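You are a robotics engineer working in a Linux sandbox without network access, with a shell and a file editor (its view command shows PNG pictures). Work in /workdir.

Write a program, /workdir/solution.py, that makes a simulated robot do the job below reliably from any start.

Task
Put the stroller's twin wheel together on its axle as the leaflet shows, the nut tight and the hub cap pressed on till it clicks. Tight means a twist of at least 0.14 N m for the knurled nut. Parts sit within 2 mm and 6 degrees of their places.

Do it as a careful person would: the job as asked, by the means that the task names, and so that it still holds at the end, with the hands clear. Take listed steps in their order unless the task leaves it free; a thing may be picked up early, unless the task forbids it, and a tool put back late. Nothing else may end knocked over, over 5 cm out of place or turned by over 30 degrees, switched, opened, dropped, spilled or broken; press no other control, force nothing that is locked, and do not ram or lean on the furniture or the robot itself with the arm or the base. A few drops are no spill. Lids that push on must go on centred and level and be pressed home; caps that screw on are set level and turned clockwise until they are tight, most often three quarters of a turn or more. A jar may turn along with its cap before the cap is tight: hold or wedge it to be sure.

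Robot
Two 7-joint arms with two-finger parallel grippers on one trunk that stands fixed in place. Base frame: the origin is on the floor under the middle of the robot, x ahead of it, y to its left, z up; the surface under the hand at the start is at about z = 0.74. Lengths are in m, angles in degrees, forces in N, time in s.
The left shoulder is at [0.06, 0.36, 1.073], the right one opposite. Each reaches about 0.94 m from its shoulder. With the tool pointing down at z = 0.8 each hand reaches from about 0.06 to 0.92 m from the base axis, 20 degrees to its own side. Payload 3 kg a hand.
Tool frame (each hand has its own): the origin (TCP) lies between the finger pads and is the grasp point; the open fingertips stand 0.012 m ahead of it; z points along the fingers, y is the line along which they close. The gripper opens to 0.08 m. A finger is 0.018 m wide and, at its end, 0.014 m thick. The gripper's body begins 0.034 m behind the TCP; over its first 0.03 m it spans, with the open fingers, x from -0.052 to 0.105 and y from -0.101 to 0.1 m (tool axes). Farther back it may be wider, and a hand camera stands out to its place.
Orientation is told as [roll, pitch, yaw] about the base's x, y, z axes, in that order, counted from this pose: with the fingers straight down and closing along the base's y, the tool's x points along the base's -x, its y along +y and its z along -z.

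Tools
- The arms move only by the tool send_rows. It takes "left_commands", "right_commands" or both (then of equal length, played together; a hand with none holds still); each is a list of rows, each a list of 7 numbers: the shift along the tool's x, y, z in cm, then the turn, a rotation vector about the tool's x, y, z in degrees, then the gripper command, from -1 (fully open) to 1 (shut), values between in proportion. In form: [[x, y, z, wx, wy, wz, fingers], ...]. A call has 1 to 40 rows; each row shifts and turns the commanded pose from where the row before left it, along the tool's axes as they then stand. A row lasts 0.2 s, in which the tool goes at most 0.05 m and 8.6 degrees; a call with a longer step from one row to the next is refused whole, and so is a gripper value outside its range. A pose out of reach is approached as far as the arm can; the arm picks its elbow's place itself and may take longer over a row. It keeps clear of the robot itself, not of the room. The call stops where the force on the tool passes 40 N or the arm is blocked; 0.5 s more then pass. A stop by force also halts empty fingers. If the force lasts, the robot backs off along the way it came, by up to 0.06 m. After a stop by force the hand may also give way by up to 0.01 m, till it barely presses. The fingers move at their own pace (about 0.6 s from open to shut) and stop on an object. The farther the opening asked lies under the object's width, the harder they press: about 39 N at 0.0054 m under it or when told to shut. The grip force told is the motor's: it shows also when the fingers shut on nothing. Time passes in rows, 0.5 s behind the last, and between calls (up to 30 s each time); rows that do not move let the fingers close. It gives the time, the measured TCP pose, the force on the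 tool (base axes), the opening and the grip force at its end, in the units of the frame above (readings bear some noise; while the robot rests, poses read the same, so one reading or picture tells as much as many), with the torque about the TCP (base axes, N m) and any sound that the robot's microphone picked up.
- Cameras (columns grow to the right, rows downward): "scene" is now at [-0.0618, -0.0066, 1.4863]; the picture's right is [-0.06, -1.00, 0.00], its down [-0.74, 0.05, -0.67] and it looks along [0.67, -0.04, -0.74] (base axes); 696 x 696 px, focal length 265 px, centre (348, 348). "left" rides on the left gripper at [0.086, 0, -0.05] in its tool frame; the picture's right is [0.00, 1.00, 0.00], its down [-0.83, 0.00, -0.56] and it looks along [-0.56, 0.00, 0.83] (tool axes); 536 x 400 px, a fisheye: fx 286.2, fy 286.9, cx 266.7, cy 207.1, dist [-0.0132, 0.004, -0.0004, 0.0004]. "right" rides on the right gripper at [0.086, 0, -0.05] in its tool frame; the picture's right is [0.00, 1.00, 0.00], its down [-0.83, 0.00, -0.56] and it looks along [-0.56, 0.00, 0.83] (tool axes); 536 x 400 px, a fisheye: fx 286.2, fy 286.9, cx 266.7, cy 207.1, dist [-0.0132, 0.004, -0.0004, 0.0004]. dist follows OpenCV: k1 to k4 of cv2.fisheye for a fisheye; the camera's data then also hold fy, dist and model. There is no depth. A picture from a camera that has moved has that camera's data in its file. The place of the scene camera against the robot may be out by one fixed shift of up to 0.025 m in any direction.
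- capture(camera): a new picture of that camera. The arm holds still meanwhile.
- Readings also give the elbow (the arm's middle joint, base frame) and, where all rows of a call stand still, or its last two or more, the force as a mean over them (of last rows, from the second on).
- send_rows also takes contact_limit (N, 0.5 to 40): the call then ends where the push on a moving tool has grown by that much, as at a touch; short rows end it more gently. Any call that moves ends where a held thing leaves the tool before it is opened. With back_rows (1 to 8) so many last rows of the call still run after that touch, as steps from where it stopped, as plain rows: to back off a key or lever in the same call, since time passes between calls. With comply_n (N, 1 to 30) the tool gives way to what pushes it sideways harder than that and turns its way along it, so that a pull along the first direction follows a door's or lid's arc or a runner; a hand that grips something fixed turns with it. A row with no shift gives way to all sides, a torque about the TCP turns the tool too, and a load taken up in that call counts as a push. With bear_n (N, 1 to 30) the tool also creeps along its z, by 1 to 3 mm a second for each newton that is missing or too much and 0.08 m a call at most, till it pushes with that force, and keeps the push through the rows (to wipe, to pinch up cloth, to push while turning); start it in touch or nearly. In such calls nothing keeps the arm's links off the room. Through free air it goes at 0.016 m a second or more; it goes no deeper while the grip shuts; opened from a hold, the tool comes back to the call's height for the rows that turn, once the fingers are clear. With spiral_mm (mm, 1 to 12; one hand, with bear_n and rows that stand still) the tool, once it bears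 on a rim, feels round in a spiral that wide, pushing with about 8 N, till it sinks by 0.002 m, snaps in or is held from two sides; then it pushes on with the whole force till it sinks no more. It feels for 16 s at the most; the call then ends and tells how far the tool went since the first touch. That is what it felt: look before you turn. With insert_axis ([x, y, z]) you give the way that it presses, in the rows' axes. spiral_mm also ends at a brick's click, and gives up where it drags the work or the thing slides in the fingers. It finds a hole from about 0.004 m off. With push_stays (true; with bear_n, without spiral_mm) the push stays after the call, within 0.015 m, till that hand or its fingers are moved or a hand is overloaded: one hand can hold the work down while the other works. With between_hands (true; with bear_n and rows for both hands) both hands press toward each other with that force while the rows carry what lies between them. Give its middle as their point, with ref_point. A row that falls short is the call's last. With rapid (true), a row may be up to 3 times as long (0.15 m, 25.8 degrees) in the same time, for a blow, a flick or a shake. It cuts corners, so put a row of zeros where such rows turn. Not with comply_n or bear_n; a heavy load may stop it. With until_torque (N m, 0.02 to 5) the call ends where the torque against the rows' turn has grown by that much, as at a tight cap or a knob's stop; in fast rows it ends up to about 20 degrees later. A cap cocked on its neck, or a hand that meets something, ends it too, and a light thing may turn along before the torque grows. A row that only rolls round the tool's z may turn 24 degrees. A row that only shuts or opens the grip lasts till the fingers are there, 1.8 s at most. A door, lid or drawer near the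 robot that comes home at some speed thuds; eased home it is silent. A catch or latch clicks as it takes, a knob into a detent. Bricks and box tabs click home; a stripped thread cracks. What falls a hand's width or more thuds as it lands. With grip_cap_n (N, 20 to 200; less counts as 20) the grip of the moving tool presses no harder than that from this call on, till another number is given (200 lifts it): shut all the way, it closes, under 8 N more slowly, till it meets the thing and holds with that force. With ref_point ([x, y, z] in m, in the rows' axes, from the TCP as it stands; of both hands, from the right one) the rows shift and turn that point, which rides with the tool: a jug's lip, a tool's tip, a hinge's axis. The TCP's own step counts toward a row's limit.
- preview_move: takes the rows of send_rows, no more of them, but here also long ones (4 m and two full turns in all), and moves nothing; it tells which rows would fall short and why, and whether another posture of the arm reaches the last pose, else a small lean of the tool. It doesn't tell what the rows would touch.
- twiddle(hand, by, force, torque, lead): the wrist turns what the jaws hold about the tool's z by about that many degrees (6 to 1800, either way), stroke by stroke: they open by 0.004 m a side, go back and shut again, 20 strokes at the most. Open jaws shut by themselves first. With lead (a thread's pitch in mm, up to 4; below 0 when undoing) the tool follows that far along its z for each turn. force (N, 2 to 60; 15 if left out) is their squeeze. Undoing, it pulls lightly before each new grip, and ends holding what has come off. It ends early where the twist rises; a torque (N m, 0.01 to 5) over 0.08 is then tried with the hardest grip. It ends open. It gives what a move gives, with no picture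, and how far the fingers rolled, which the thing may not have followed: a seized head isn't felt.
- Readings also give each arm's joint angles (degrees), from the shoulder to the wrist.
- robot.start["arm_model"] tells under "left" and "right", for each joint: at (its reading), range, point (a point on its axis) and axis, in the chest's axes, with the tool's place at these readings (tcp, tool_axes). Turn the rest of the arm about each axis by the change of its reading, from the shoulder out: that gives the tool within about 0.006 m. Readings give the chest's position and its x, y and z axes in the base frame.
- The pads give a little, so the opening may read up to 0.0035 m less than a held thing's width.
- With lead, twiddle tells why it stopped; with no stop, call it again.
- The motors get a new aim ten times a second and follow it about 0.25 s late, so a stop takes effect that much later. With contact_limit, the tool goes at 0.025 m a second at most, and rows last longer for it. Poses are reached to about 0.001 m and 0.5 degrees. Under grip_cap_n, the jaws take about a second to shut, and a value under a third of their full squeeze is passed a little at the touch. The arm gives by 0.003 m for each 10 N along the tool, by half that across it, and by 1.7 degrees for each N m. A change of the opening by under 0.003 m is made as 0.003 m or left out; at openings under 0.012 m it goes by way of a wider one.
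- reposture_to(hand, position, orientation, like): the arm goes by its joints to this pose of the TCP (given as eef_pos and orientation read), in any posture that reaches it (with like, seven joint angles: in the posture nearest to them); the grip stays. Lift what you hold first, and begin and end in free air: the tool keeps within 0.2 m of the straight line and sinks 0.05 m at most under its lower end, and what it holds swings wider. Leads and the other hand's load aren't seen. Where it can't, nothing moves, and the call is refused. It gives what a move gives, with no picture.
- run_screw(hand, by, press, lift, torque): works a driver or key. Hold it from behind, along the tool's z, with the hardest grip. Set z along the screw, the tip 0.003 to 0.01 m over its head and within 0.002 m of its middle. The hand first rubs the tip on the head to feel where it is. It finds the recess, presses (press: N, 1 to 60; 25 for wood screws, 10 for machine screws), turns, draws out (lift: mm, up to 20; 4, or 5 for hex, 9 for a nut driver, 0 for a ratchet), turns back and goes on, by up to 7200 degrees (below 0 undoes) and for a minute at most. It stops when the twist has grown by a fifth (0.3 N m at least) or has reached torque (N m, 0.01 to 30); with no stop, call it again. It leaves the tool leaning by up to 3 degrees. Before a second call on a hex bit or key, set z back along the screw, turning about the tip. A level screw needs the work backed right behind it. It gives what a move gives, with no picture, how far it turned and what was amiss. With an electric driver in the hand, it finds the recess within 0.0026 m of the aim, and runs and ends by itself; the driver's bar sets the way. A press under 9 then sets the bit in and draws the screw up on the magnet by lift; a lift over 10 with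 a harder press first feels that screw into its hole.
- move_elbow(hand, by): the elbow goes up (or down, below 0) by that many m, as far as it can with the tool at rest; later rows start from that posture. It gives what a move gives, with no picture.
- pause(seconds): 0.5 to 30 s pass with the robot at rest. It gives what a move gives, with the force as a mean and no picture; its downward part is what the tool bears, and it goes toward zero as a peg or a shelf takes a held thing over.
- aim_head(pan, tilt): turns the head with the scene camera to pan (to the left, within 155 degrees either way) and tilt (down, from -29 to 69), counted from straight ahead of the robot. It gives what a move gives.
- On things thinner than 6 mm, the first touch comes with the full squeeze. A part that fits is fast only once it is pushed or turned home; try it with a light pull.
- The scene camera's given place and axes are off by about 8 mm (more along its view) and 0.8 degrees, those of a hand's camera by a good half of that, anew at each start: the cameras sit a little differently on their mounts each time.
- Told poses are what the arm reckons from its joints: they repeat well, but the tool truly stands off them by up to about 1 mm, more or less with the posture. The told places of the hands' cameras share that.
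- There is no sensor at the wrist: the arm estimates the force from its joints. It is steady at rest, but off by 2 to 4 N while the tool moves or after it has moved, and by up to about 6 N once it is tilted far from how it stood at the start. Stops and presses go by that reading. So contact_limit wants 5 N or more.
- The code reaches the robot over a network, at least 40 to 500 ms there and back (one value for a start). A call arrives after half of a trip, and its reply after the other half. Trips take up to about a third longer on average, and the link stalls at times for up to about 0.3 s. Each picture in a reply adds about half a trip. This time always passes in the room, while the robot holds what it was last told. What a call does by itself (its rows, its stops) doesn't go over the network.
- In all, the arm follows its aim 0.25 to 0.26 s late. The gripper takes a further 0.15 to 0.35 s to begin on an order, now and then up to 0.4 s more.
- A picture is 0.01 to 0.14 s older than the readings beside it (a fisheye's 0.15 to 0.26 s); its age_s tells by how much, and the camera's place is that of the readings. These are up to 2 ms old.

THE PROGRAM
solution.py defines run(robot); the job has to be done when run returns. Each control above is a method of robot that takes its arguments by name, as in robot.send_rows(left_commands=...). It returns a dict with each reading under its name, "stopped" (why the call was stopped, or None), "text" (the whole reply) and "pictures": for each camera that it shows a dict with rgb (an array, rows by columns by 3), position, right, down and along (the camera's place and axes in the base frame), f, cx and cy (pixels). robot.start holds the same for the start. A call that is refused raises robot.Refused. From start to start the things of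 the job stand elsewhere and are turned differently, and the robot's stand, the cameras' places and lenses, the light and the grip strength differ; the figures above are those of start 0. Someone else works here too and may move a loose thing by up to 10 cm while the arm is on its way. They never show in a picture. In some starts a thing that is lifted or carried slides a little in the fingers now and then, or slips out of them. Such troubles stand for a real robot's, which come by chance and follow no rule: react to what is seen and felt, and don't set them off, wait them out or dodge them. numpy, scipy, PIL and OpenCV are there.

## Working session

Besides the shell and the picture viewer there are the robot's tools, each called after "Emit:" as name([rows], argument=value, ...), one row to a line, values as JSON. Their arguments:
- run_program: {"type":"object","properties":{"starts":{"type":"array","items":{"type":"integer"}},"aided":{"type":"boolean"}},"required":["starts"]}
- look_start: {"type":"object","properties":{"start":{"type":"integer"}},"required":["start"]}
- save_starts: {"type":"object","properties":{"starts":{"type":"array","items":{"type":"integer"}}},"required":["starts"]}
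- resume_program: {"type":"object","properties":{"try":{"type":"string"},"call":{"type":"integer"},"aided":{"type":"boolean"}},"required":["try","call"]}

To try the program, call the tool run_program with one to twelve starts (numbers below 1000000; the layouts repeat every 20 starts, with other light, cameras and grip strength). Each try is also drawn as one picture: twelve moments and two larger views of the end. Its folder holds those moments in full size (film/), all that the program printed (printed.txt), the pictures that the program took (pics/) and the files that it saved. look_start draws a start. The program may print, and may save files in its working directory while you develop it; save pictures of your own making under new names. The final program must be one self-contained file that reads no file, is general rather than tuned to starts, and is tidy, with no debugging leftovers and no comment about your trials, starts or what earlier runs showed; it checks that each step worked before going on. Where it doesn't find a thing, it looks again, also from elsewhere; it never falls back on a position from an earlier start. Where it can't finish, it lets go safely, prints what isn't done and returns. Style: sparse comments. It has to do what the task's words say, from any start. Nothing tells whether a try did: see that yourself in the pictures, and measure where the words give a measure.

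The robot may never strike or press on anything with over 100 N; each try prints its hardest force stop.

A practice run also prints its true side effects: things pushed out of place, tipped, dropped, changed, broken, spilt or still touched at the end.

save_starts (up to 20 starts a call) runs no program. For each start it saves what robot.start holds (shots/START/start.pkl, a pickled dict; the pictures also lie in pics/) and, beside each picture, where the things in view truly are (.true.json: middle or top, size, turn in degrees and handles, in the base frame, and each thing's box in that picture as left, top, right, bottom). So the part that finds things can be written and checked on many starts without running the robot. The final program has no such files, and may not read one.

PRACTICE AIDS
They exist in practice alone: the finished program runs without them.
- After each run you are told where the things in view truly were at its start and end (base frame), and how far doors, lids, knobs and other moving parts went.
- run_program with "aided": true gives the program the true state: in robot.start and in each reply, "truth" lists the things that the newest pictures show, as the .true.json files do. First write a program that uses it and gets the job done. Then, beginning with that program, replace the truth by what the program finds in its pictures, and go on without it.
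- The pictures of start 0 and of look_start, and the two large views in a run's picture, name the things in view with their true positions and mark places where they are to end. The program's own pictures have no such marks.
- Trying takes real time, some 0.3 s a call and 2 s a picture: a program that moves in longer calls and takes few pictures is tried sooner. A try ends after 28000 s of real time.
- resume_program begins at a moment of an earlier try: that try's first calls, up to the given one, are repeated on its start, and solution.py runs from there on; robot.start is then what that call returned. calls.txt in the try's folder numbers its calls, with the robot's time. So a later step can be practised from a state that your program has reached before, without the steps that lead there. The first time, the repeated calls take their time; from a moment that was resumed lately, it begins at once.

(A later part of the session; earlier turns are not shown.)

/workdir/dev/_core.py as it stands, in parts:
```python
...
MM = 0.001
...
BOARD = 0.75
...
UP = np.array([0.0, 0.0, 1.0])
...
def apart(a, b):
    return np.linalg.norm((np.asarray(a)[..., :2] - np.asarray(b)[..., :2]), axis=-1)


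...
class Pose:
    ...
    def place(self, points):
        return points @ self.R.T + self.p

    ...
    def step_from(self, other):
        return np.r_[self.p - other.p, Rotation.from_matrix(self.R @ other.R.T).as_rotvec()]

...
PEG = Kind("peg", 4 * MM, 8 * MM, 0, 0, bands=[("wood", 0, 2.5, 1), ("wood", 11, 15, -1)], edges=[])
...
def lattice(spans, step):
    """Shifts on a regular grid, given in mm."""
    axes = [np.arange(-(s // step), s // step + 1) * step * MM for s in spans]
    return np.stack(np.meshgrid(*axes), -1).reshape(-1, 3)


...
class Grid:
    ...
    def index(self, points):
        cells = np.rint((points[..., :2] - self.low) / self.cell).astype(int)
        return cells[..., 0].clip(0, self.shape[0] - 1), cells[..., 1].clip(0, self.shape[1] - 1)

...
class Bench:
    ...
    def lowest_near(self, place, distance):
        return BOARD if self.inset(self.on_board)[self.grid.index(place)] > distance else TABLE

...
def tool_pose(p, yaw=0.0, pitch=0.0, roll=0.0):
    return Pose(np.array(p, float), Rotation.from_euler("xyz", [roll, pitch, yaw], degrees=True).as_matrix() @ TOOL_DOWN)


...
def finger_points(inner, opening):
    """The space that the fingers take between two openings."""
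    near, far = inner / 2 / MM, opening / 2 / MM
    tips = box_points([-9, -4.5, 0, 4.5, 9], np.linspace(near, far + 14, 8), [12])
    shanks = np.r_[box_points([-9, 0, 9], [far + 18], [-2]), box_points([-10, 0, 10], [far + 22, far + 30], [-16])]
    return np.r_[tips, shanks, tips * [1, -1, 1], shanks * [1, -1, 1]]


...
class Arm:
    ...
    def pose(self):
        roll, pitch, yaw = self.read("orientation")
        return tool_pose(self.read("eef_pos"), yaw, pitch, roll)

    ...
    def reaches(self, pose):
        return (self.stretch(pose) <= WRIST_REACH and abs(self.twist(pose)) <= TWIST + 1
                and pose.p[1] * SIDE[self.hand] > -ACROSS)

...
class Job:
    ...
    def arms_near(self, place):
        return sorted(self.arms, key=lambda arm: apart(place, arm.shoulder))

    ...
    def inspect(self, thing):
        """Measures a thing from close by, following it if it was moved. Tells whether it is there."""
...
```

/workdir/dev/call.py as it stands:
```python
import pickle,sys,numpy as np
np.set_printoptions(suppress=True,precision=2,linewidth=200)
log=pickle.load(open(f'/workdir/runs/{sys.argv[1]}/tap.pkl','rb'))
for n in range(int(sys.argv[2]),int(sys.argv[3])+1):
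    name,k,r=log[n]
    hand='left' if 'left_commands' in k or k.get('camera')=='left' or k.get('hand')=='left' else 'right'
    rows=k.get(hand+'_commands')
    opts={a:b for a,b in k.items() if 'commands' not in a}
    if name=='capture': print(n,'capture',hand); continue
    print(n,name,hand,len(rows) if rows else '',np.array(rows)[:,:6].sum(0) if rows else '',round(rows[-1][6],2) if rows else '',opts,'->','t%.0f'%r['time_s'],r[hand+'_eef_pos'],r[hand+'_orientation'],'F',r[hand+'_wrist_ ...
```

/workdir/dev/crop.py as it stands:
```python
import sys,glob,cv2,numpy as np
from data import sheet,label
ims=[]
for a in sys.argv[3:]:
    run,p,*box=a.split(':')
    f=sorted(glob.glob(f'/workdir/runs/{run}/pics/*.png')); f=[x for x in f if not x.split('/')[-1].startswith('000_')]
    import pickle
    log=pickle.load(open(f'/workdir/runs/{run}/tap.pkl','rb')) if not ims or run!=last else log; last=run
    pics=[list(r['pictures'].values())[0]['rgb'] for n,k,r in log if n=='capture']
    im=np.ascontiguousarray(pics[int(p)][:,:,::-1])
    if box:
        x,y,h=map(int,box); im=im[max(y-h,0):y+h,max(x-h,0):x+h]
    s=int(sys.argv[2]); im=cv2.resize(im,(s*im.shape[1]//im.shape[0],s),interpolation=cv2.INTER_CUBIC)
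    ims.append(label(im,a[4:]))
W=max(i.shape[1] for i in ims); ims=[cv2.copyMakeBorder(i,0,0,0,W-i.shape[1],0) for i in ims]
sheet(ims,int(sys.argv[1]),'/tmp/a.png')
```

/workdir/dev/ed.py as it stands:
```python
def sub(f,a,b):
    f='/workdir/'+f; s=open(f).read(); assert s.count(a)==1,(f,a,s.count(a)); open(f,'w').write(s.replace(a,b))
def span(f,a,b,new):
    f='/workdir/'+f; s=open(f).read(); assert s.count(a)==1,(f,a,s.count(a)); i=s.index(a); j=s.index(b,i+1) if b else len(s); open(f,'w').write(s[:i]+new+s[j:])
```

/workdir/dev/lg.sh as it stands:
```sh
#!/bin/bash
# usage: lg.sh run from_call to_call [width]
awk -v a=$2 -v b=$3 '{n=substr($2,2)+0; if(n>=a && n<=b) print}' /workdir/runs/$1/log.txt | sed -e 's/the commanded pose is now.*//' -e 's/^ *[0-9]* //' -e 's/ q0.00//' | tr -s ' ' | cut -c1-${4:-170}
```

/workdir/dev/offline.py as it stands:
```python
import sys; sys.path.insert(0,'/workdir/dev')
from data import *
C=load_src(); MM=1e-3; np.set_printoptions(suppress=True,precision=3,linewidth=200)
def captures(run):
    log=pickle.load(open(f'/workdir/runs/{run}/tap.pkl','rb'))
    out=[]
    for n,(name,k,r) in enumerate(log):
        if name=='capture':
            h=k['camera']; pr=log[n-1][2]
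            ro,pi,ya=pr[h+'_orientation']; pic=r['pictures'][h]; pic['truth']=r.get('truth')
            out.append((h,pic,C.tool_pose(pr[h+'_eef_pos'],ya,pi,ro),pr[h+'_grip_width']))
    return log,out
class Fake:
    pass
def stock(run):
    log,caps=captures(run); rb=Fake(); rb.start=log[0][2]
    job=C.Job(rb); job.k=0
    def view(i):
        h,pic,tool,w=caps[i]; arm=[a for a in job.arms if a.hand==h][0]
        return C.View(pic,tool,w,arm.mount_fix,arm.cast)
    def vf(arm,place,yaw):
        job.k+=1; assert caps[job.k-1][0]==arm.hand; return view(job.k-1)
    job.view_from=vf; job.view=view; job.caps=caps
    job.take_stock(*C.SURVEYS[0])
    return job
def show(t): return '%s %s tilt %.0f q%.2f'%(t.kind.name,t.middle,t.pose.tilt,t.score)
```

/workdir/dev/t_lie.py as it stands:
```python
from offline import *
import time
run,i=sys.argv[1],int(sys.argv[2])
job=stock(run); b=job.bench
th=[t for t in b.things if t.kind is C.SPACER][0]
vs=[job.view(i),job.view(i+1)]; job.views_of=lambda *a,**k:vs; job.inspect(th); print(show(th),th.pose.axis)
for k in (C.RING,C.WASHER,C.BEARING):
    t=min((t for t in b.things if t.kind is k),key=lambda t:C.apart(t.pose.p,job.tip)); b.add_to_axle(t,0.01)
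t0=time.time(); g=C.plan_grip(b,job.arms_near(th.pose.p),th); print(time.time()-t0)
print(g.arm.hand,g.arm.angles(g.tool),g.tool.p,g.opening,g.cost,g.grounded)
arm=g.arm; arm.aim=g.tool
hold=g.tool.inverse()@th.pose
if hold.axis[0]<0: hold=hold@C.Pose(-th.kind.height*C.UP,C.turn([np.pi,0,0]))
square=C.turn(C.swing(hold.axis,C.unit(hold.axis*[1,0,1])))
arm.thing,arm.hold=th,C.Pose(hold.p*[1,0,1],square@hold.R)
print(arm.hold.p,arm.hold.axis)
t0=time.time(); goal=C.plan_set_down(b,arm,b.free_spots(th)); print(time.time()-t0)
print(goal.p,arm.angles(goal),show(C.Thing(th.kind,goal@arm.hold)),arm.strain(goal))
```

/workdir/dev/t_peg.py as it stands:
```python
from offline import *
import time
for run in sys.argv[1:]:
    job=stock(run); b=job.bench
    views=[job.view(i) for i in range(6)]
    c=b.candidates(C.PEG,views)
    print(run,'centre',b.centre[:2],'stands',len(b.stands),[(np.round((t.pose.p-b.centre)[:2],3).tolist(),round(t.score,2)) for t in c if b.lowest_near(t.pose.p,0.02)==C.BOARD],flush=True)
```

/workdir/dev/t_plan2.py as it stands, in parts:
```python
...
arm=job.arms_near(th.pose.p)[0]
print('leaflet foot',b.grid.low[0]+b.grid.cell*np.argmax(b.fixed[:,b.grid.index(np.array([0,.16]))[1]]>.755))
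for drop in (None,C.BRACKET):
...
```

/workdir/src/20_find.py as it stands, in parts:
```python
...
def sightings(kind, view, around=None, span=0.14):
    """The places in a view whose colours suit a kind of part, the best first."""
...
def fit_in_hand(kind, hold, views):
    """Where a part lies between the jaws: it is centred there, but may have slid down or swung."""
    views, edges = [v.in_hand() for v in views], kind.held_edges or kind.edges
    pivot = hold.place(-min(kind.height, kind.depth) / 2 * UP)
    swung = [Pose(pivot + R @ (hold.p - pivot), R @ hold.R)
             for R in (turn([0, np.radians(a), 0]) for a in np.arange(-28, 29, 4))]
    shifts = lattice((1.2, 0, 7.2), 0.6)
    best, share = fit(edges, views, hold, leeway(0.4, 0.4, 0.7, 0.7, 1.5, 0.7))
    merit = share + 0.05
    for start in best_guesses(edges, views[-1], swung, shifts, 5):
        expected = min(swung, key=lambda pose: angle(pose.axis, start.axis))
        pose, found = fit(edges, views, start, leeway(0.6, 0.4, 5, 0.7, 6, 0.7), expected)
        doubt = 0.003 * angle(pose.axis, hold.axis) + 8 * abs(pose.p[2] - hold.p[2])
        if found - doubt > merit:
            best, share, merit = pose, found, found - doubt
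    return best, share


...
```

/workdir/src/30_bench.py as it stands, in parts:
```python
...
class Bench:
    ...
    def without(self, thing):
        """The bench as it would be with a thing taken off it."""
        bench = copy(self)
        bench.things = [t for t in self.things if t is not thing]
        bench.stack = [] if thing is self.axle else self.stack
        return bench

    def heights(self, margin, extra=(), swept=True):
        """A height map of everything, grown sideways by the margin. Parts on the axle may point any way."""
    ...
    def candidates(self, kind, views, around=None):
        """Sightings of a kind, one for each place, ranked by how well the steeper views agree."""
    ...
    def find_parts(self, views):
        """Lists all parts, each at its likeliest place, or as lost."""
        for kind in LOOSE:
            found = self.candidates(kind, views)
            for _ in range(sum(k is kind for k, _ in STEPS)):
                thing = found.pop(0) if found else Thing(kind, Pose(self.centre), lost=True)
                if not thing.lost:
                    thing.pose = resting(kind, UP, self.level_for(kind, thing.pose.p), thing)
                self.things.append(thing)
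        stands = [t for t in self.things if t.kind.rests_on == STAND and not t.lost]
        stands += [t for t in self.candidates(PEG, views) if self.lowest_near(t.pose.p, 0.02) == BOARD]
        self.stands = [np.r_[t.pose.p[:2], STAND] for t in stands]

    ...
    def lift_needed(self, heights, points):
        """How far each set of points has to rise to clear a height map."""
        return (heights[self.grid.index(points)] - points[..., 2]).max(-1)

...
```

```bash
cd /workdir/dev; export OMP_NUM_THREADS=1; python3 t_peg.py 019_start2; grep -n -i "sleev\|SETB\|NOT ENT\|in hand" ../runs/019_start2/log.txt | cut -c1-200 | head -50
```

```text
019_start2 centre [ 0.759 -0.014] stands 5 []
8:  77 #61 p17 stock [wheel 0.718,-0.014,0.8071 t0 q0.00 err 0.2,1.3,0.1 T0] [wheel 0.844,-0.212,0.7630 t0 q0.65 err -2.0,-0.3,0.0 T0] [brack 0.850,0.097,0.7660 t0 q0.65 err 2.0,-10.8,0.0 T0] [ring 0.
16: 133 #94 p24 in hand [-0.1 -0.2  1.1 -0.1  0.4  0. ] share 0.51 [ring 0.718,-0.017,0.8819 t0 q0.00 err -0.3,0.4,0.9 T0]
20: 146 #100 p25 in hand [-0.1 -0.1 -0.1 -0.2 -0.2  0. ] share 0.39 [ring 0.718,-0.015,0.8190 t1 q0.00 err -0.1,0.2,0.0 T1]
34: 196 #135 p32 in hand [-0.  -0.2 -0.2  0.3 -0.2  0. ] share 0.80 [washe 0.717,-0.016,0.8797 t0 q0.00 err 0.1,-0.5,-0.3 T1]
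36: 202 #139 p33 in hand [-0.   0.2 -0.   0.2  0.4  0. ] share 0.79 [washe 0.718,-0.015,0.8585 t0 q0.00 err 0.1,-0.3,0.5 T1]
51: 259 #177 p40 in hand [-0.2 -0.1 -0.3  0.2 -0.2 -0. ] share 0.94 [beari 0.718,-0.016,0.8831 t0 q0.00 err -0.5,-0.4,0.1 T0]
53: 270 #186 p41 in hand [-0.2 -0.1 -0.3  0.1 -0.1 -0. ] share 0.95 [beari 0.717,-0.015,0.8606 t0 q0.00 err 0.3,-0.2,0.6 T0]
62: 288 #197 p43 == spacer sleeve
63: 294 #203 p45 inspect [sleev 0.796,0.276,0.7610 t0 q0.76 err 0.1,-0.5,-0.0 T0]
64: 294 #203 p45 grip left [-49.   0.  -0.] open 0.031 firm 1 gr 0 cost 0.0 [sleev 0.796,0.276,0.7610 t0 q0.64 err 0.1,-0.5,-0.0 T0]
67: 312 #209 p46 SETBACK the fingers met something at the spacer sleeve
69: 328 #222 p50 inspect [sleev 0.796,0.276,0.7610 t0 q0.75 err 0.1,-0.4,-0.0 T0]
70: 328 #222 p50 grip left [-138.   -4.    0.] open 0.031 firm 1 gr 0 cost 0.9 [sleev 0.796,0.276,0.7610 t0 q0.64 err 0.1,-0.4,-0.0 T0]
72: 352 #232 p51 took 0.0137 [sleev 0.796,0.276,0.7811 t0 q0.00 err 0.4,-0.1,20.1 T0]
74: 362 #240 p53 in hand [-0.7 -0.  -6.8  0.  -0.1 -0. ] share 0.29 [sleev 0.719,-0.015,0.8960 t0 q0.00 err 0.0,-1.0,22.0 T0]
76: 370 #246 p54 in hand [-0.1  0.  -0.7 -0.  -0.3  0. ] share 0.18 [sleev 0.719,-0.015,0.8679 t1 q0.00 err 0.5,-0.3,21.9 T2]
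78: 370 #246 p54 NOT ENTERED
80: 380 #255 p56 in hand [-0.1  0.  -0.6 -0.  -0.3  0. ] share 0.29 [sleev 0.717,-0.015,0.8890 t0 q0.00 err 0.5,-0.2,22.0 T2]
82: 389 #262 p57 in hand [-0.  -0.  -0.1 -0.  -0.   0. ] share 0.19 [sleev 0.718,-0.015,0.8675 t0 q0.00 err 0.7,-1.3,21.5 T2]
84: 389 #262 p57 NOT ENTERED
86: 398 #271 p59 in hand [-0.  -0.  -0.1  0.  -0.  -0. ] share 0.20 [sleev 0.717,-0.016,0.8887 t0 q0.00 err 0.1,-0.8,21.7 T0]
87: 398 #271 p59 SETBACK the spacer sleeve lies badly in the fingers
96: 428 #290 p63 on axle -1.8 [sleev 0.718,-0.014,0.8033 t0 q0.00 err 0.6,1.3,-1.7 T0]
102: 455 #307 p68 SETBACK the leg bracket is not where it was
112: 511 #345 p77 in hand [ 0.4  0.4 -0.7  0.   0.2 -0. ] share 0.85 [brack 0.718,-0.016,0.8955 t0 q0.00 err 1.8,-2.0,0.5 T0]
114: 523 #354 p78 in hand [ 0.2 -0.1 -0.1  0.1  0.  -0. ] share 0.88 [brack 0.718,-0.015,0.8730 t0 q0.00 err 1.9,-2.5,1.0 T0]
131: 591 #394 p85 in hand [-0.1 -0.3 -0.3  0.3 -0.6  0. ] share 0.88 [beari 0.716,-0.016,0.8809 t1 q0.00 err 0.3,-1.1,-0.1 T1]
133: 602 #403 p86 in hand [ 0.1 -0.1  0.1  0.2 -0.   0. ] share 0.93 [beari 0.717,-0.015,0.8609 t0 q0.00 err -0.3,-1.2,-0.1 T1]
148: 658 #439 p93 in hand [-0.2 -0.2 -0.7 -0.1  1.   0. ] share 0.69 [washe 0.716,-0.016,0.8793 t1 q0.00 err -0.5,-1.7,0.3 T2]
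152: 674 #449 p94 in hand [ 0.1  0.   0.1 -0.1 -0.2  0. ] share 0.64 [washe 0.718,-0.016,0.8288 t0 q0.00 err -0.4,-1.8,-0.2 T1]
167: 736 #494 p103 in hand [-0.7  0.6  2.6 -0.  -0.5  0. ] share 0.89 [wheel 0.716,-0.012,0.8890 t0 q0.00 err -0.1,0.4,0.0 T0]
169: 747 #503 p104 in hand [-0.1 -0.3 -0.3  0.1 -0.  -0. ] share 0.98 [wheel 0.718,-0.013,0.8701 t0 q0.00 err -0.5,0.6,1.1 T1]
185: 805 #538 p111 SETBACK the washer slipped out of the fingers
192: 859 #576 p118 in hand [-0.1 -0.2 -0.1 -0.1  0.2  0. ] share 0.60 [washe 0.717,-0.016,0.8797 t0 q0.00 err -0.1,-0.6,0.7 T0]
194: 870 #585 p119 in hand [-0.  -0.2 -0.2 -0.  -0.8  0. ] share 0.85 [washe 0.718,-0.015,0.8588 t1 q0.00 err -0.4,-0.1,0.8 T0]
212: 933 #628 p128 in hand [ 0.  -0.6 -0.1 -0.  -0.  -0. ] share 0.80 [nut 0.717,-0.013,0.8846 t0 q0.00 err 1.1,1.1,0.6 T1 axleyaw [-90.0]]
215: 939 #633 p129 in hand [ 0.   0.1  0.1 -0.   0.3 -0. ] share 0.78 [nut 0.718,-0.014,0.8696 t0 q0.00 err 0.5,0.9,0.6 T0 axleyaw [-90.0]]
273:1286 #803 p136 in hand [-0.7  0.4 -0.  -0.5  0.  -0. ] share 0.84 [cap 0.720,-0.011,0.8960 t1 q0.00 err -0.4,1.3,0.0 T0]
275:1293 #808 p137 in hand [ 0.3 -0.1  0.1  0.3 -0.1  0. ] share 0.86 [cap 0.721,-0.011,0.8751 t0 q0.00 err -0.5,0.8,0.1 T1]
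```

```bash
cd /workdir/dev; python3 crop.py 2 500 019_start2:52:268:290:100 019_start2:53:268:290:100 019_start2:54:268:290:100 019_start2:45; bash lg.sh 019_start2 205 290 200; python3 call.py 019_start2 226 238 200
```

```text
#207 p46 pregrasp [-0.44 0.39 -0. ] share 0.89
#209 p46 touch 4.7
#209 p46 SETBACK the fingers met something at the spacer sleeve
#216 p48 axle left moved [0.12 0.1 ] share 0.95 [0.95 0.95]
#222 p50 inspect [sleev 0.796,0.276,0.7610 t0 q0.75 err 0.1,-0.4,-0.0 T0]
#222 p50 grip left [-138. -4. 0.] open 0.031 firm 1 gr 0 cost 0.9 [sleev 0.796,0.276,0.7610 t0 q0.64 err 0.1,-0.4,-0.0 T0]
#226 p51 pregrasp [ 0.35 0.55 -0. ] share 0.58
#232 p51 took 0.0137 [sleev 0.796,0.276,0.7811 t0 err 0.4,-0.1,20.1 T0]
#240 p53 axle left moved [0.22 0.02] share 0.97 [0.97 0.97]
#240 p53 in hand [-0.7 -0. -6.8 0. -0.1 -0. ] share 0.29 [sleev 0.719,-0.015,0.8960 t0 err 0.0,-1.0,22.0 T0]
#244 p53 enter False 7.5 [1.7, 0.4, 1.5]
#246 p54 in hand [-0.1 0. -0.7 -0. -0.3 0. ] share 0.18 [sleev 0.719,-0.015,0.8679 t1 err 0.5,-0.3,21.9 T2]
#246 p54 entered? off 0.6 sunk 7.8 tilt 0.2
#246 p54 NOT ENTERED
#255 p56 axle left moved [-0.59 0.16] share 0.96 [0.96 0.96]
#255 p56 in hand [-0.1 0. -0.6 -0. -0.3 0. ] share 0.29 [sleev 0.717,-0.015,0.8890 t0 err 0.5,-0.2,22.0 T2]
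#260 p56 enter False 7.7 [1.2, 0.1, -1.2]
#262 p57 in hand [-0. -0. -0.1 -0. -0. 0. ] share 0.19 [sleev 0.718,-0.015,0.8675 t0 err 0.7,-1.3,21.5 T2]
#262 p57 entered? off 0.3 sunk 7.7 tilt 0.2
#262 p57 NOT ENTERED
#271 p59 axle left moved [-0.03 -0.12] share 0.95 [0.95 0.95]
#271 p59 in hand [-0. -0. -0.1 0. -0. -0. ] share 0.20 [sleev 0.717,-0.016,0.8887 t0 err 0.1,-0.8,21.7 T0]
#271 p59 SETBACK the spacer sleeve lies badly in the fingers
#283 p61 axle right moved [0.22 1.82] share 0.95 [0.95 0.95]
#286 p62 elbow -0.050 [ 0.72 -0.01 0.92]
#287 p62 to -0.029 [ 0.72 -0.01 0.92]
#290 p63 axle right moved [ 0.03 -0.17] share 0.94 [0.94 0.94]
#290 p63 dz -1.8 dxy 0.2 tilt 5.4 share 0.43 colour 0.79
#290 p63 dz -1.9 dxy 0.1 tilt 7.6 share 0.41 colour 0.80
#290 p63 dz -1.8 dxy 0.2 tilt 5.4 share 0.43 colour 0.79
#290 p63 dz -2.0 dxy 0.2 tilt 5.6 share 0.39 colour 0.79
#290 p63 on axle -1.8 [sleev 0.718,-0.014,0.8033 t0 err 0.6,1.3,-1.7 T0]
#290 p63 == leg bracket
226 capture left
227 send_rows left 3 [ 0.06 -0.02 -0.   -0.    0.   -0.  ] 0.22 {} -> t342 [0.7954, 0.276, 0.793] [0.0, -4.1, -137.7] F [0.7, -0.3, -0.8] M [-0.17, -0.04, 0.11] w 0.0311  
228 send_rows left 2 [0.09 0.05 0.03 0.   0.   0.  ] 0.22 {} -> t343 [0.7965, 0.2762, 0.793] [0.0, -4.1, -137.7] F [1.1, -0.2, -0.2] M [-0.15, 0.03, 0.07] w 0.0311  
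229 send_rows left 23 [ 0.19  0.    2.65 -0.    0.   -0.  ] 0.22 {'contact_limit': 7} -> t348 [0.7968, 0.2768, 0.7645] [0.0, -4.1, -137.7] F [0.0, 0.1, -0.3] M [-0.23, -0.06, 0.16] w 0.0311  
230 send_rows left 1 [0. 0. 0. 0. 0. 0.] 0.22 {} -> t349 [0.7968, 0.2768, 0.7647] [0.0, -4.1, -137.7] F [0.0, 0.2, -0.3] M [-0.23, -0.05, 0.16] w 0.0311  
231 send_rows left 2 [0. 0. 0. 0. 0. 0.] 1.0 {} -> t350 [0.7968, 0.2768, 0.7646] [0.0, -4.1, -137.7] F [0.0, 0.3, -1.2] M [-0.24, -0.01, 0.19] w 0.0134  
232 send_rows left 5 [-0.14  0.   -2.   -0.    0.   -0.  ] 1.0 {} -> t352 [0.7969, 0.2764, 0.7848] [0.0, -4.1, -137.7] F [0.3, 1.0, -1.4] M [-0.24, 0.07, 0.05] w 0.0137  
233 send_rows left 7 [ -0.93   0.   -13.37  -0.     0.    -0.  ] 1.0 {} -> t354 [0.7962, 0.2772, 0.9179] [0.0, -4.2, -137.7] F [0.4, -0.4, -2.2] M [-0.16, 0.03, 0.09] w 0.0126  
234 send_rows left 12 [-33.47   7.77   2.37  -3.41  -0.1  -48.09] 1.0 {} -> t357 [0.7191, -0.0686, 0.9191] [-0.2, -4.1, -89.9] F [0.6, 0.3, -1.1] M [-0.17, 0.09, 0.02] w 0.0126  
235 send_rows left 2 [0. 0. 0. 0. 0. 0.] 1.0 {} -> t358 [0.7188, -0.0696, 0.9198] [-0.2, -4.2, -89.5] F [0.3, -0.1, -1.6] M [-0.21, 0.0, 0.01] w 0.0126  
236 capture left
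237 send_rows left 3 [ 5.57 -0.    0.72  0.    0.   -0.  ] 1.0 {} -> t360 [0.7186, -0.0139, 0.9083] [-0.2, -4.3, -89.5] F [1.1, -0.8, -0.9] M [-0.2, 0.19, -0.06] w 0.0126  
238 send_rows left 2 [ 0.11 -0.    1.6   0.    0.   -0.  ] 1.0 {} -> t361 [0.719, -0.014, 0.8928] [-0.2, -4.2, -89.5] F [0.0, 0.1, -0.3] M [-0.3, -0.09, 0.17] w 0.0126  
```

View /tmp/a.png

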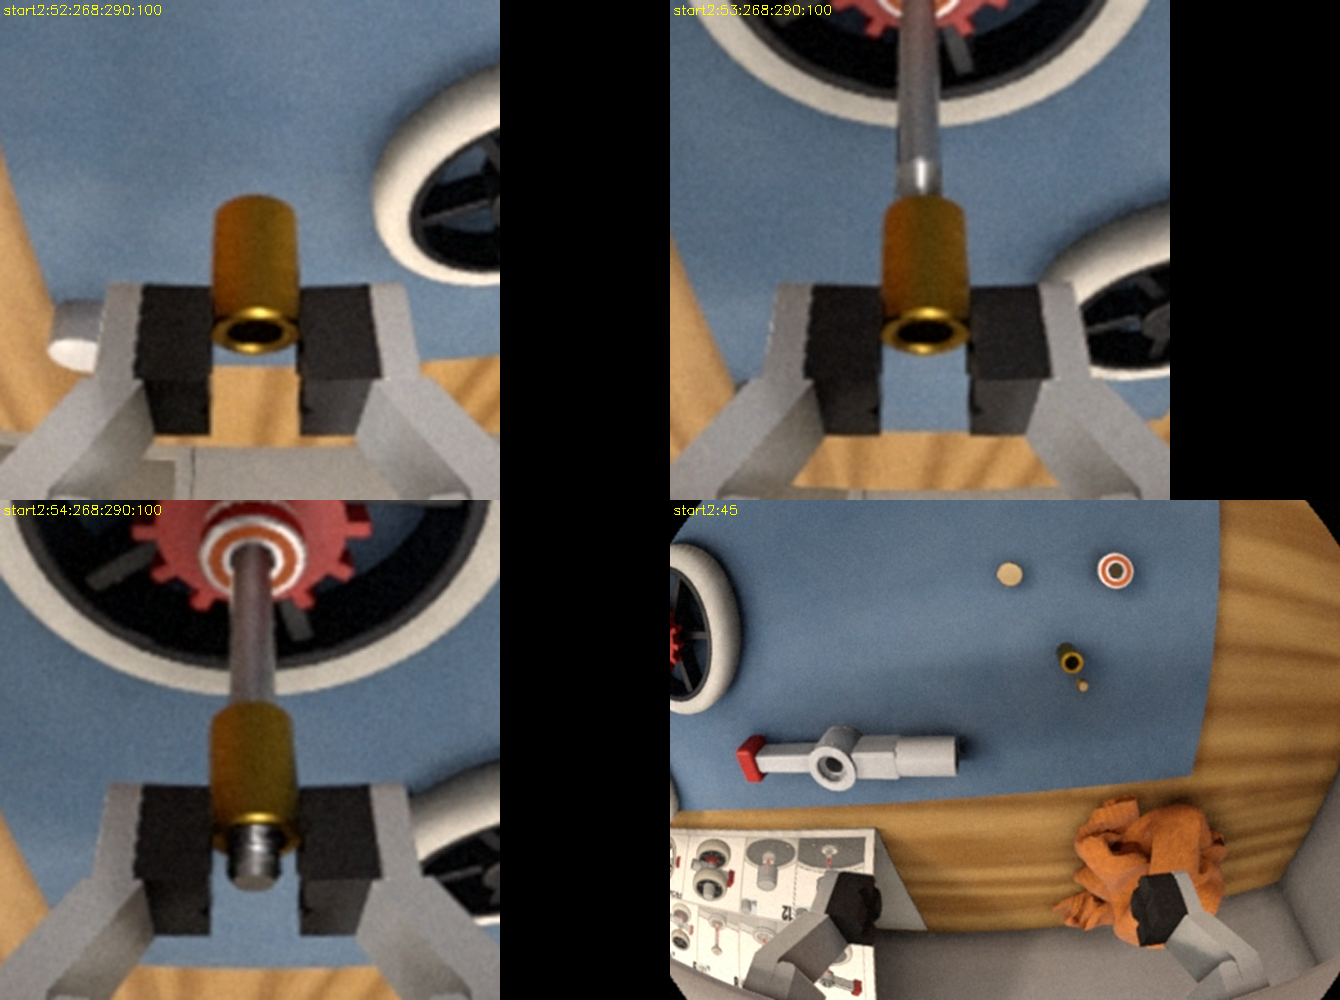

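```bash
cd /workdir/dev; export OMP_NUM_THREADS=1; python3 - <<'E'
from ed import *
sub('src/20_find.py',"shifts = lattice((1.2, 0, 7.2), 0.6)","shifts = lattice((1.2, 0, kind.depth / 2 / MM + 3), 0.6) + kind.depth / 2 * UP")
E
cat > t_peg.py <<'E'
from offline import *
import time
for run in sys.argv[1:]:
    job=stock(run); b=job.bench
    views=[job.view(i) for i in range(6)]
    c=[s for v in views for s in C.sightings(C.PEG,v) if b.lowest_near(s.pose.p,0.02)==C.BOARD]
    def near(t):
        o=min(b.things,key=lambda o:C.apart(o.pose.p,t.pose.p)); return o.kind.name[-6:]+'%.0f'%(C.apart(o.pose.p,t.pose.p)/MM)
    print(run,' '.join('%d,%d:%.2f(%s)'%(*((t.pose.p-b.centre)[:2]/MM),t.score,near(t)) for t in c),flush=True)
E
python3 t_peg.py 019_start2 019_start22 019_start3 019_start15 019_start27 019_start29 019_start30 019_start32
cat > t_hand5.py <<'E'
from offline import *
job=stock('019_start2'); vs=[job.view(52),job.view(53)]
tool=C.tool_pose([0,0,0],0,-4); hold=C.Pose(np.array([0,0,-6*MM]),tool.R.T)
for v in (vs,[job.view(54)]):
    h,s=C.fit_in_hand(C.SPACER,hold,v); print(h.step_from(hold)*[1e3,1e3,1e3,57,57,57],s); hold=h
E
python3 t_hand5.py
```

```text
019_start2 51,312:0.47(sleeve27) -12,257:0.79(earing3) 53,296:0.68(sleeve19) -85,278:0.67(washer0) -85,334:0.60(washer1) -11,319:0.55(earing4) -85,223:0.46(washer0) 55,296:0.64(sleeve20) -85,280:0.56(washer2) -12,263:0.55(earing5) -9,324:0.50(earing8) -85,224:0.31(washer1)
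019_start22 52,312:0.44(sleeve27) 34,282:0.41(sleeve9) -84,228:0.40(washer3) -82,285:0.38(washer6) -81,279:0.41(washer3) -84,335:0.72(washer0) -84,279:0.70(washer0) 53,296:0.69(sleeve18) -84,225:0.67(washer0) -10,321:0.54(earing5) -10,258:0.36(earing4) 57,300:0.78(sleeve23) -84,283:0.63(washer4) -84,227:0.61(washer2) -84,338:0.45(washer2) -10,327:0.26(earing9)
019_start3 55,294:0.46(earing77) -84,280:0.75(washer3) -84,336:0.58(washer2) 51,298:0.56(earing72) -84,224:0.56(washer3) -9,322:0.27(earing8) -87,279:0.89(washer0) -85,225:0.86(washer1) -85,335:0.86(washer1) -14,260:0.80(earing3) 55,299:0.75(earing76) -14,321:0.67(earing3) -85,228:0.75(washer3) -85,282:0.74(washer3) 54,295:0.65(earing76) -85,338:0.62(washer4) -14,265:0.44(earing6)
019_start15 57,294:0.49(sleeve72) -82,281:0.33(washer1) -82,226:0.32(washer1) -80,280:0.34(washer4) -82,280:0.71(washer1) -84,336:0.63(washer1) 57,300:0.54(sleeve72) -10,320:0.52(earing4) -82,226:0.47(washer1) 118,304:0.31(sleeve10) -84,281:0.56(washer1) -84,226:0.48(washer1) -10,264:0.40(earing5) 56,296:0.30(sleeve73) -84,337:0.25(washer2)
019_start27 -32,100:0.30(e ring43) -9,122:0.27(e ring21) -12,264:0.50(earing6) 60,273:0.39(sleeve21) -84,225:0.33(washer2) -84,281:0.32(washer2) -12,326:0.32(earing8) 56,294:0.32(sleeve38) 63,249:0.53(sleeve19) 52,299:0.40(sleeve42) -83,278:0.32(washer1) -6,318:0.29(earing8) -84,278:0.73(washer0) -84,333:0.72(washer0) -12,317:0.64(earing3) -12,256:0.64(earing4) 56,299:0.54(sleeve43) 62,254:0.37(sleeve16) -84,222:0.35(washer0) -84,280:0.71(washer2) -12,263:0.68(earing5) -84,224:0.61(washer1) -84,336:0.60(washer3) 56,295:0.60(sleeve39) -12,324:0.54(earing6) 62,267:0.38(sleeve18)
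019_start29 -84,226:0.54(washer2) -84,282:0.52(washer3) 58,294:0.47(earing78) -47,288:0.46(sleeve18) -11,265:0.41(earing6) -28,265:0.56(earing15) -81,278:0.39(washer3) -81,335:0.25(washer3) -85,278:0.72(washer2) -85,334:0.66(washer1) 58,299:0.51(earing77) -85,224:0.47(washer2) -43,263:0.46(sleeve9) -84,226:0.62(washer1) -84,280:0.62(washer1) 58,297:0.59(earing77) -84,336:0.46(washer2) -47,282:0.42(sleeve12) -49,262:0.33(sleeve8) -12,325:0.32(earing5) -11,264:0.28(earing5)
019_start30 -117,73:0.66( wheel94) -83,282:0.73(washer3) -83,226:0.61(washer2) 56,295:0.46(sleeve53) 56,260:0.42(sleeve20) -11,265:0.37(earing7) -12,326:0.29(earing7) -79,279:0.55(washer3) 63,236:0.52(sleeve18) -79,334:0.42(washer4) 39,244:0.28(sleeve7) -82,334:0.77(washer1) -82,280:0.70(washer0) -11,319:0.67(earing2) 59,300:0.64(sleeve58) -82,224:0.54(washer1) 60,239:0.37(sleeve15) -9,257:0.36(earing4) -82,336:0.66(washer2) 59,297:0.64(sleeve55) -82,280:0.63(washer0) -9,262:0.62(earing5) -82,225:0.60(washer0) 60,253:0.53(sleeve17) -9,324:0.34(earing5)
019_start32 10,149:0.53(sleeve27) -2,158:0.45(sleeve27) -84,283:0.66(washer5) -84,227:0.62(washer4) 57,296:0.50(earing76) 1,145:0.34(sleeve17) -83,278:0.73(washer3) -84,334:0.65(washer1) -83,222:0.55(washer3) -85,334:0.82(washer0) -85,278:0.81(washer0) 57,299:0.72(earing75) -85,223:0.70(washer0) -13,317:0.62(earing3) -13,256:0.59(earing3) 0,117:0.37(sleeve19) -85,279:0.83(washer1) -85,224:0.80(washer1) 55,295:0.77(earing75) -85,335:0.76(washer1) -13,262:0.70(earing5) -13,323:0.59(earing5) 1,129:0.32(sleeve12)
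[ 0.241 -0.156 13.678 -0.113 -1.447  0.006] 0.9080310306081131
[-0.253 -0.159 -0.715  0.465 -2.284 -0.012] 0.6197489768393509
```

```bash
cd /workdir/dev; export OMP_NUM_THREADS=1; python3 - <<'E'
from ed import *
sub('src/30_bench.py',"""        stands += [t for t in self.candidates(PEG, views) if self.lowest_near(t.pose.p, 0.02) == BOARD]
""","""        pegs = [s for view in views for s in sightings(PEG, view) if s.score > 0.5]
        stands += [peg for peg in pegs if self.lowest_near(peg.pose.p, 0.02) == BOARD]
""")
E
cat > t_lie2.py <<'E'
from offline import *
import itertools
run,i=sys.argv[1],int(sys.argv[2])
job=stock(run); b=job.bench
th=[t for t in b.things if t.kind is C.SPACER][0]
vs=[job.view(i),job.view(i+1)]; job.views_of=lambda *a,**k:vs; job.inspect(th); print(show(th),th.pose.axis)
arm=job.arms_near(th.pose.p)[0]; kind=th.kind
print('back',b.back,'floor along x',[(round(x,3),b.fixed[b.grid.index(np.array([x,.257]))]) for x in np.arange(.856,.90,.002)])
print('leaflet foot',b.grid.low[0]+b.grid.cell*np.argmax(b.fixed[:,b.grid.index(np.array([0,.16]))[1]]>.755))
tight=b.without(th).heights(1.5*MM); around=b.heights(3*MM); out=[]
for y0,dy,lean,roll,sh in itertools.product((0,180),(-20,-10,0,10,20),range(-42,43,4),(0,),(-3,0,3,5)):
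    R=C.tool_pose([0,0,0],y0+dy,lean,roll).R; tool=C.Pose(th.middle+[sh*MM,0,0]-3*MM*R[:,2],R)
    if not arm.reaches(tool): continue
    f=tool.place(C.finger_points(kind.width+4*MM,kind.width+10*MM)); B=tool.place(C.BODY)
    d=around[b.grid.index(B)]-B[:,2]
    out.append((round(max(b.lift_needed(tight,f)/MM+.8,d.max()/MM+3),1),y0,dy,lean,roll,sh,round(b.lift_needed(tight,f)/MM,1),round(d.max()/MM+3,1),B[d.argmax()]))
out.sort(key=lambda o:o[0]); print(*out[:25],sep='\n')
E
python3 t_lie2.py 019_start3 53; grep -n "grip\|took\|laid\|SETB" ../runs/018_start3/log.txt | cut -c1-200 | grep -i -A3 sleev | head -20
```

```text
spacer sleeve [0.873 0.257 0.747] tilt 89 q0.70 [-1.    -0.     0.011]
back 0.858 floor along x [(np.float64(0.856), np.float64(0.75)), (np.float64(0.858), np.float64(0.75)), (np.float64(0.86), np.float64(0.74)), (np.float64(0.862), np.float64(0.74)), (np.float64(0.864), np.float64(0.74)), (np.float64(0.866), np.float64(0.74)), (np.float64(0.868), np.float64(0.74)), (np.float64(0.87), np.float64(0.74)), (np.float64(0.872), np.float64(0.74)), (np.float64(0.874), np.float64(0.74)), (np.float64(0.876), np.float64(0.74)), (np.float64(0.878), np.float64(0.74)), (np.float64(0.88), np.float64(0.74)), (np.float64(0.882), np.float64(0.74)), (np.float64(0.884), np.float64(0.74)), (np.float64(0.886), np.float64(0.74)), (np.float64(0.888), np.float64(0.74)), (np.float64(0.89), np.float64(0.74)), (np.float64(0.892), np.float64(0.74)), (np.float64(0.894), np.float64(0.74)), (np.float64(0.896), np.float64(0.74)), (np.float64(0.898), np.float64(0.74)), (np.float64(0.9), np.float64(0.74))]
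leaflet foot 0.898
(np.float64(13.0), 0, -20, -14, 0, 3, np.float64(4.0), np.float64(13.0), array([0.782, 0.199, 0.768]))
(np.float64(13.0), 0, -20, -14, 0, 5, np.float64(4.0), np.float64(13.0), array([0.784, 0.199, 0.768]))
(np.float64(14.4), 0, -20, -10, 0, -3, np.float64(13.6), np.float64(8.3), array([0.783, 0.212, 0.773]))
(np.float64(14.4), 0, -10, -10, 0, -3, np.float64(13.6), np.float64(8.3), array([0.79 , 0.184, 0.773]))
(np.float64(14.8), 0, -20, -14, 0, -3, np.float64(14.0), np.float64(13.0), array([0.781, 0.213, 0.768]))
(np.float64(14.8), 0, -20, -14, 0, 0, np.float64(14.0), np.float64(13.0), array([0.779, 0.199, 0.768]))
(np.float64(14.8), 0, -10, -14, 0, -3, np.float64(14.0), np.float64(13.0), array([0.788, 0.184, 0.768]))
(np.float64(15.3), 0, -20, -18, 0, -3, np.float64(14.5), np.float64(13.3), array([0.788, 0.195, 0.768]))
(np.float64(16.6), 0, -10, -14, 0, 0, np.float64(4.0), np.float64(16.6), array([0.779, 0.2  , 0.764]))
(np.float64(16.6), 0, -10, -14, 0, 3, np.float64(4.0), np.float64(16.6), array([0.782, 0.2  , 0.764]))
(np.float64(16.6), 0, -10, -14, 0, 5, np.float64(4.0), np.float64(16.6), array([0.784, 0.2  , 0.764]))
(np.float64(17.2), 0, -20, -22, 0, -3, np.float64(14.9), np.float64(17.2), array([0.787, 0.195, 0.764]))
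(np.float64(17.2), 0, -20, -22, 0, 0, np.float64(14.9), np.float64(17.2), array([0.785, 0.182, 0.764]))
(np.float64(17.8), 0, -20, -18, 0, 0, np.float64(14.5), np.float64(17.8), array([0.783, 0.213, 0.763]))
(np.float64(17.8), 0, -20, -18, 0, 3, np.float64(4.5), np.float64(17.8), array([0.781, 0.2  , 0.763]))
(np.float64(17.8), 0, -20, -18, 0, 5, np.float64(4.5), np.float64(17.8), array([0.783, 0.2  , 0.763]))
(np.float64(17.8), 0, -10, -18, 0, -3, np.float64(14.5), np.float64(17.8), array([0.787, 0.184, 0.763]))
(np.float64(17.8), 0, -10, -18, 0, 0, np.float64(4.5), np.float64(17.8), array([0.79 , 0.184, 0.763]))
(np.float64(21.2), 0, -20, -26, 0, -3, np.float64(15.2), np.float64(21.2), array([0.786, 0.196, 0.76 ]))
(np.float64(21.2), 0, -20, -26, 0, 0, np.float64(15.2), np.float64(21.2), array([0.789, 0.196, 0.76 ]))
(np.float64(22.4), 0, -10, -18, 0, 3, np.float64(4.5), np.float64(22.4), array([0.781, 0.201, 0.759]))
(np.float64(22.4), 0, -10, -18, 0, 5, np.float64(4.5), np.float64(22.4), array([0.783, 0.201, 0.759]))
(np.float64(22.4), 0, 0, -18, 0, -3, np.float64(4.5), np.float64(22.4), array([0.787, 0.185, 0.759]))
(np.float64(22.4), 0, 0, -18, 0, 0, np.float64(4.5), np.float64(22.4), array([0.79 , 0.171, 0.759]))
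(np.float64(22.7), 0, -20, -22, 0, 3, np.float64(4.9), np.float64(22.7), array([0.78 , 0.2  , 0.758]))
73: 377 #238 p50 grip left [-10. -16.   0.] open 0.031 firm 0 gr 1 cost 18.8 [sleev 0.873,0.257,0.7469 t90 q0.70 err -1.2,0.3,0.9 T90]
76: 405 #253 p51 took 0.0121 [sleev 0.874,0.257,0.7672 t86 q0.00 err -0.3,0.2,21.2 T90]
77: 423 #257 p51 laid [ 0.04  0.01 -0.47] [-85.  43.   0.] [sleev 0.744,0.220,0.7625 t27 q0.00 err -130.0,-37.0,16.5 T90]
79: 437 #267 p53 grip left [-85. -16.   0.] open 0.031 firm 0 gr 1 cost 15.2 [sleev 0.743,0.232,0.7568 t89 q0.70 err -0.4,-0.1,0.8 T90]
81: 466 #282 p54 took 0.0121 [sleev 0.742,0.233,0.7762 t91 q0.00 err -0.7,0.7,20.2 T90]
82: 485 #286 p54 laid [-0.86 -0.91 -0.01] [-190.   43.    0.] [sleev 0.713,0.229,0.7630 t32 q0.00 err -29.8,-2.9,7.0 T90]
84: 502 #296 p56 grip left [-10. -16.   0.] open 0.031 firm 0 gr 1 cost 15.4 [sleev 0.723,0.227,0.7566 t89 q0.70 err -0.5,0.4,0.6 T90]
86: 531 #311 p57 took 0.0121 [sleev 0.723,0.227,0.7759 t90 q0.00 err -0.9,-0.2,19.9 T90]
89: 539 #313 p57 SETBACK the spacer sleeve slipped out of the fingers
93: 563 #333 p63 grip left [-31.  16.   0.] open 0.023 firm 0 gr 1 cost 23.9 [sleev 0.537,0.270,0.7469 t89 q0.70 err -0.4,0.5,0.9 T90]
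96: 592 #348 p64 took 0.0121 [sleev 0.537,0.270,0.7663 t87 q0.00 err 0.2,0.0,20.3 T90]
97: 610 #352 p64 laid [ 0.23 -1.03 -1.6 ] [-121.   44.    0.] [sleev 0.496,0.301,0.7500 t60 q0.00 err -40.8,30.9,4.0 T90]
99: 625 #362 p66 grip left [-120.  -12.    0.] open 0.031 firm 0 gr 1 cost 15.6 [sleev 0.497,0.304,0.7470 t90 q0.70 err -0.8,0.7,1.0 T90]
102: 651 #373 p67 took 0.0121 [sleev 0.498,0.304,0.7666 t89 q0.00 err -0.2,0.9,20.6 T90]
103: 668 #377 p67 laid [ 0.2   0.87 -0.12] [-121.   43.    0.] [sleev 0.474,0.309,0.7529 t35 q0.00 err -23.8,5.9,6.9 T90]
105: 683 #387 p69 grip left [-120.  -12.    0.] open 0.031 firm 0 gr 1 cost 15.6 [sleev 0.478,0.318,0.7470 t90 q0.70 err -0.5,0.8,1.0 T90]
108: 709 #398 p70 took 0.0121 [sleev 0.479,0.318,0.7672 t90 q0.00 err 0.4,0.8,21.2 T90]
109: 726 #402 p70 laid [0.83 0.23 0.7 ] [-120.   43.    0.] [sleev 0.429,0.346,0.7537 t35 q0.00 err -50.2,29.2,7.7 T90]
111: 742 #412 p72 grip left [-121.  -16.    0.] open 0.031 firm 0 gr 1 cost 15.5 [sleev 0.432,0.353,0.7470 t90 q0.70 err -0.9,0.4,1.0 T90]
114: 772 #426 p73 took 0.0121 [sleev 0.433,0.354,0.7674 t90 q0.00 err -0.2,1.0,21.4 T90]
```

```bash
cd /workdir/dev; export OMP_NUM_THREADS=1; grep "stock\|laid\|inspect \[wheel" ../runs/019_start3/log.txt | head | sed 's/err[^]]*//g' | cut -c1-700
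```

```text
  82 #62 p17 stock [wheel 0.668,0.036,0.8071 t0 q0.00 ] [wheel 0.766,-0.176,0.7630 t0 q0.72 ] [brack 0.822,0.125,0.7660 t0 q0.66 ] [ring 0.584,0.170,0.7540 t0 q0.96 ] [washe 0.622,0.260,0.7595 t0 q0.83 ] [washe 0.623,0.370,0.7595 t0 q0.77 ] [washe 0.622,0.315,0.7595 t0 q0.74 ] [beari 0.692,0.295,0.7615 t0 q0.95 ] [beari 0.692,0.355,0.7615 t0 q0.90 ] [cap 0.704,-0.318,0.7645 t0 q0.92 ] [sleev 0.871,0.253,0.7510 t0 q0.70 ] [nut 0.553,-0.031,0.7460 t0 q0.63 ]]
 365 #230 p48 laid [-1.23  0.09  0.18] [-23.  -4.   0.] [brack 0.435,0.078,0.7562 t0 q0.00 ]
```

```bash
cd /workdir/dev; export OMP_NUM_THREADS=1; bash lg.sh 019_start3 190 252 200; sed -i 's/^arm=job.arms_near.*/b.things=[t for t in b.things if t.kind is not C.BRACKET]; &/' t_lie2.py; sed -i 's/^t0=time.time(); g=/b.things=[t for t in b.things if t.kind is not C.BRACKET]; &/' t_lie.py; python3 t_lie2.py 019_start3 53 | sed 's/np.float64//g' | tail -26 | head -14;  python3 t_lie.py 019_start3 53
```

```text
#190 p40 enter False 5.9 [-1.2, -1.4, 1.8]
#192 p41 in hand [-0. -0.3 0. 0. -0.2 0. ] share 0.89 [beari 0.668,0.035,0.8618 t0 err -0.4,0.4,-0.2 T0]
#192 p41 entered? off 0.1 sunk 5.8 tilt 0.3
#193 p41 sink False -1.0 [0.1, 0.3, 0.9]
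#203 p43 axle left moved [-0.45 -0.19] share 0.96 [0.96 0.96]
#203 p43 dz -1.0 dxy 0.2 tilt 4.9 share 0.64 colour 1.00
#203 p43 dz -1.0 dxy 0.2 tilt 4.9 share 0.64 colour 1.00
#203 p43 dz -0.8 dxy 0.2 tilt 8.1 share 0.61 colour 1.00
#203 p43 dz -0.7 dxy 0.2 tilt 5.7 share 0.58 colour 1.00
#203 p43 on axle -1.0 [beari 0.667,0.036,0.7897 t0 err -0.7,0.5,-0.3 T0]
#203 p43 == spacer sleeve
#209 p45 inspect [sleev 0.873,0.257,0.7469 t89 q0.58 err -1.1,0.4,0.9 T90]
#209 p45 ROOM
#215 p47 inspect [brack 0.820,0.136,0.7660 t0 q0.66 err -1.1,0.9,-0.0 T0]
#215 p47 grip left [-23. -4. 0.] open 0.056 firm 0 gr 0 cost 13.9 [brack 0.820,0.136,0.7660 t0 q0.66 err -1.1,0.9,-0.0 T0]
#219 p48 pregrasp [-0.05 1.01 -0. ] share 0.65
#226 p48 took 0.0366 [brack 0.820,0.137,0.7858 t0 err -1.3,1.6,19.8 T0]
#230 p48 laid [-1.23 0.09 0.18] [-23. -4. 0.] [brack 0.435,0.078,0.7562 t0 err -386.3,-56.9,-9.8 T0]
#240 p50 inspect [sleev 0.873,0.257,0.7469 t89 q0.57 err -1.2,0.2,0.9 T90]
#240 p50 SETBACK there is no room to grip the spacer sleeve
#246 p52 axle left moved [0.05 0.02] share 0.96 [0.96 0.96]
#252 p54 inspect [sleev 0.873,0.257,0.7469 t89 q0.54 err -0.9,0.2,0.9 T90]
#252 p54 ROOM
leaflet foot 0.898
((4.8), 0, -20, -14, 0, 3, (4.0), (-4.4), array([0.737, 0.2  , 0.757]))
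((4.8), 0, -20, -14, 0, 5, (4.0), (-4.4), array([0.739, 0.2  , 0.757]))
((4.8), 0, -10, -14, 0, 0, (4.0), (3.6), array([0.774, 0.333, 0.757]))
((5.3), 0, -20, -18, 0, 3, (4.5), (3.4), array([0.737, 0.2  , 0.75 ]))
((5.3), 0, -20, -18, 0, 5, (4.5), (3.4), array([0.739, 0.2  , 0.75 ]))
((5.3), 0, -10, -18, 0, 3, (4.5), (3.4), array([0.749, 0.177, 0.75 ]))
((5.3), 0, -10, -18, 0, 5, (4.5), (5.0), array([0.909, 0.193, 0.799]))
((6.8), 180, -20, 34, 0, 0, (5.6), (6.8), array([0.845, 0.375, 0.746]))
((6.8), 180, -20, 34, 0, 3, (5.6), (6.8), array([0.848, 0.375, 0.746]))
((8.1), 0, -10, -14, 0, 3, (4.0), (8.1), array([0.911, 0.193, 0.796]))
((11.2), 0, -20, -22, 0, 3, (4.9), (11.2), array([0.737, 0.2  , 0.742]))
((11.2), 0, -20, -22, 0, 5, (4.9), (11.2), array([0.739, 0.2  , 0.742]))
((11.2), 0, -10, -22, 0, 3, (4.9), (11.2), array([0.749, 0.177, 0.742]))
spacer sleeve [0.873 0.257 0.747] tilt 89 q0.70 [-1.    -0.     0.011]
0.04896187782287598Traceback (most recent call last):
  File "/workdir/dev/t_lie.py", line 10, in <module>
    print(g.arm.hand,g.arm.angles(g.tool),g.tool.p,g.opening,g.cost,g.grounded)
          ^^^^^
AttributeError: 'NoneType' object has no attribute 'arm'
```

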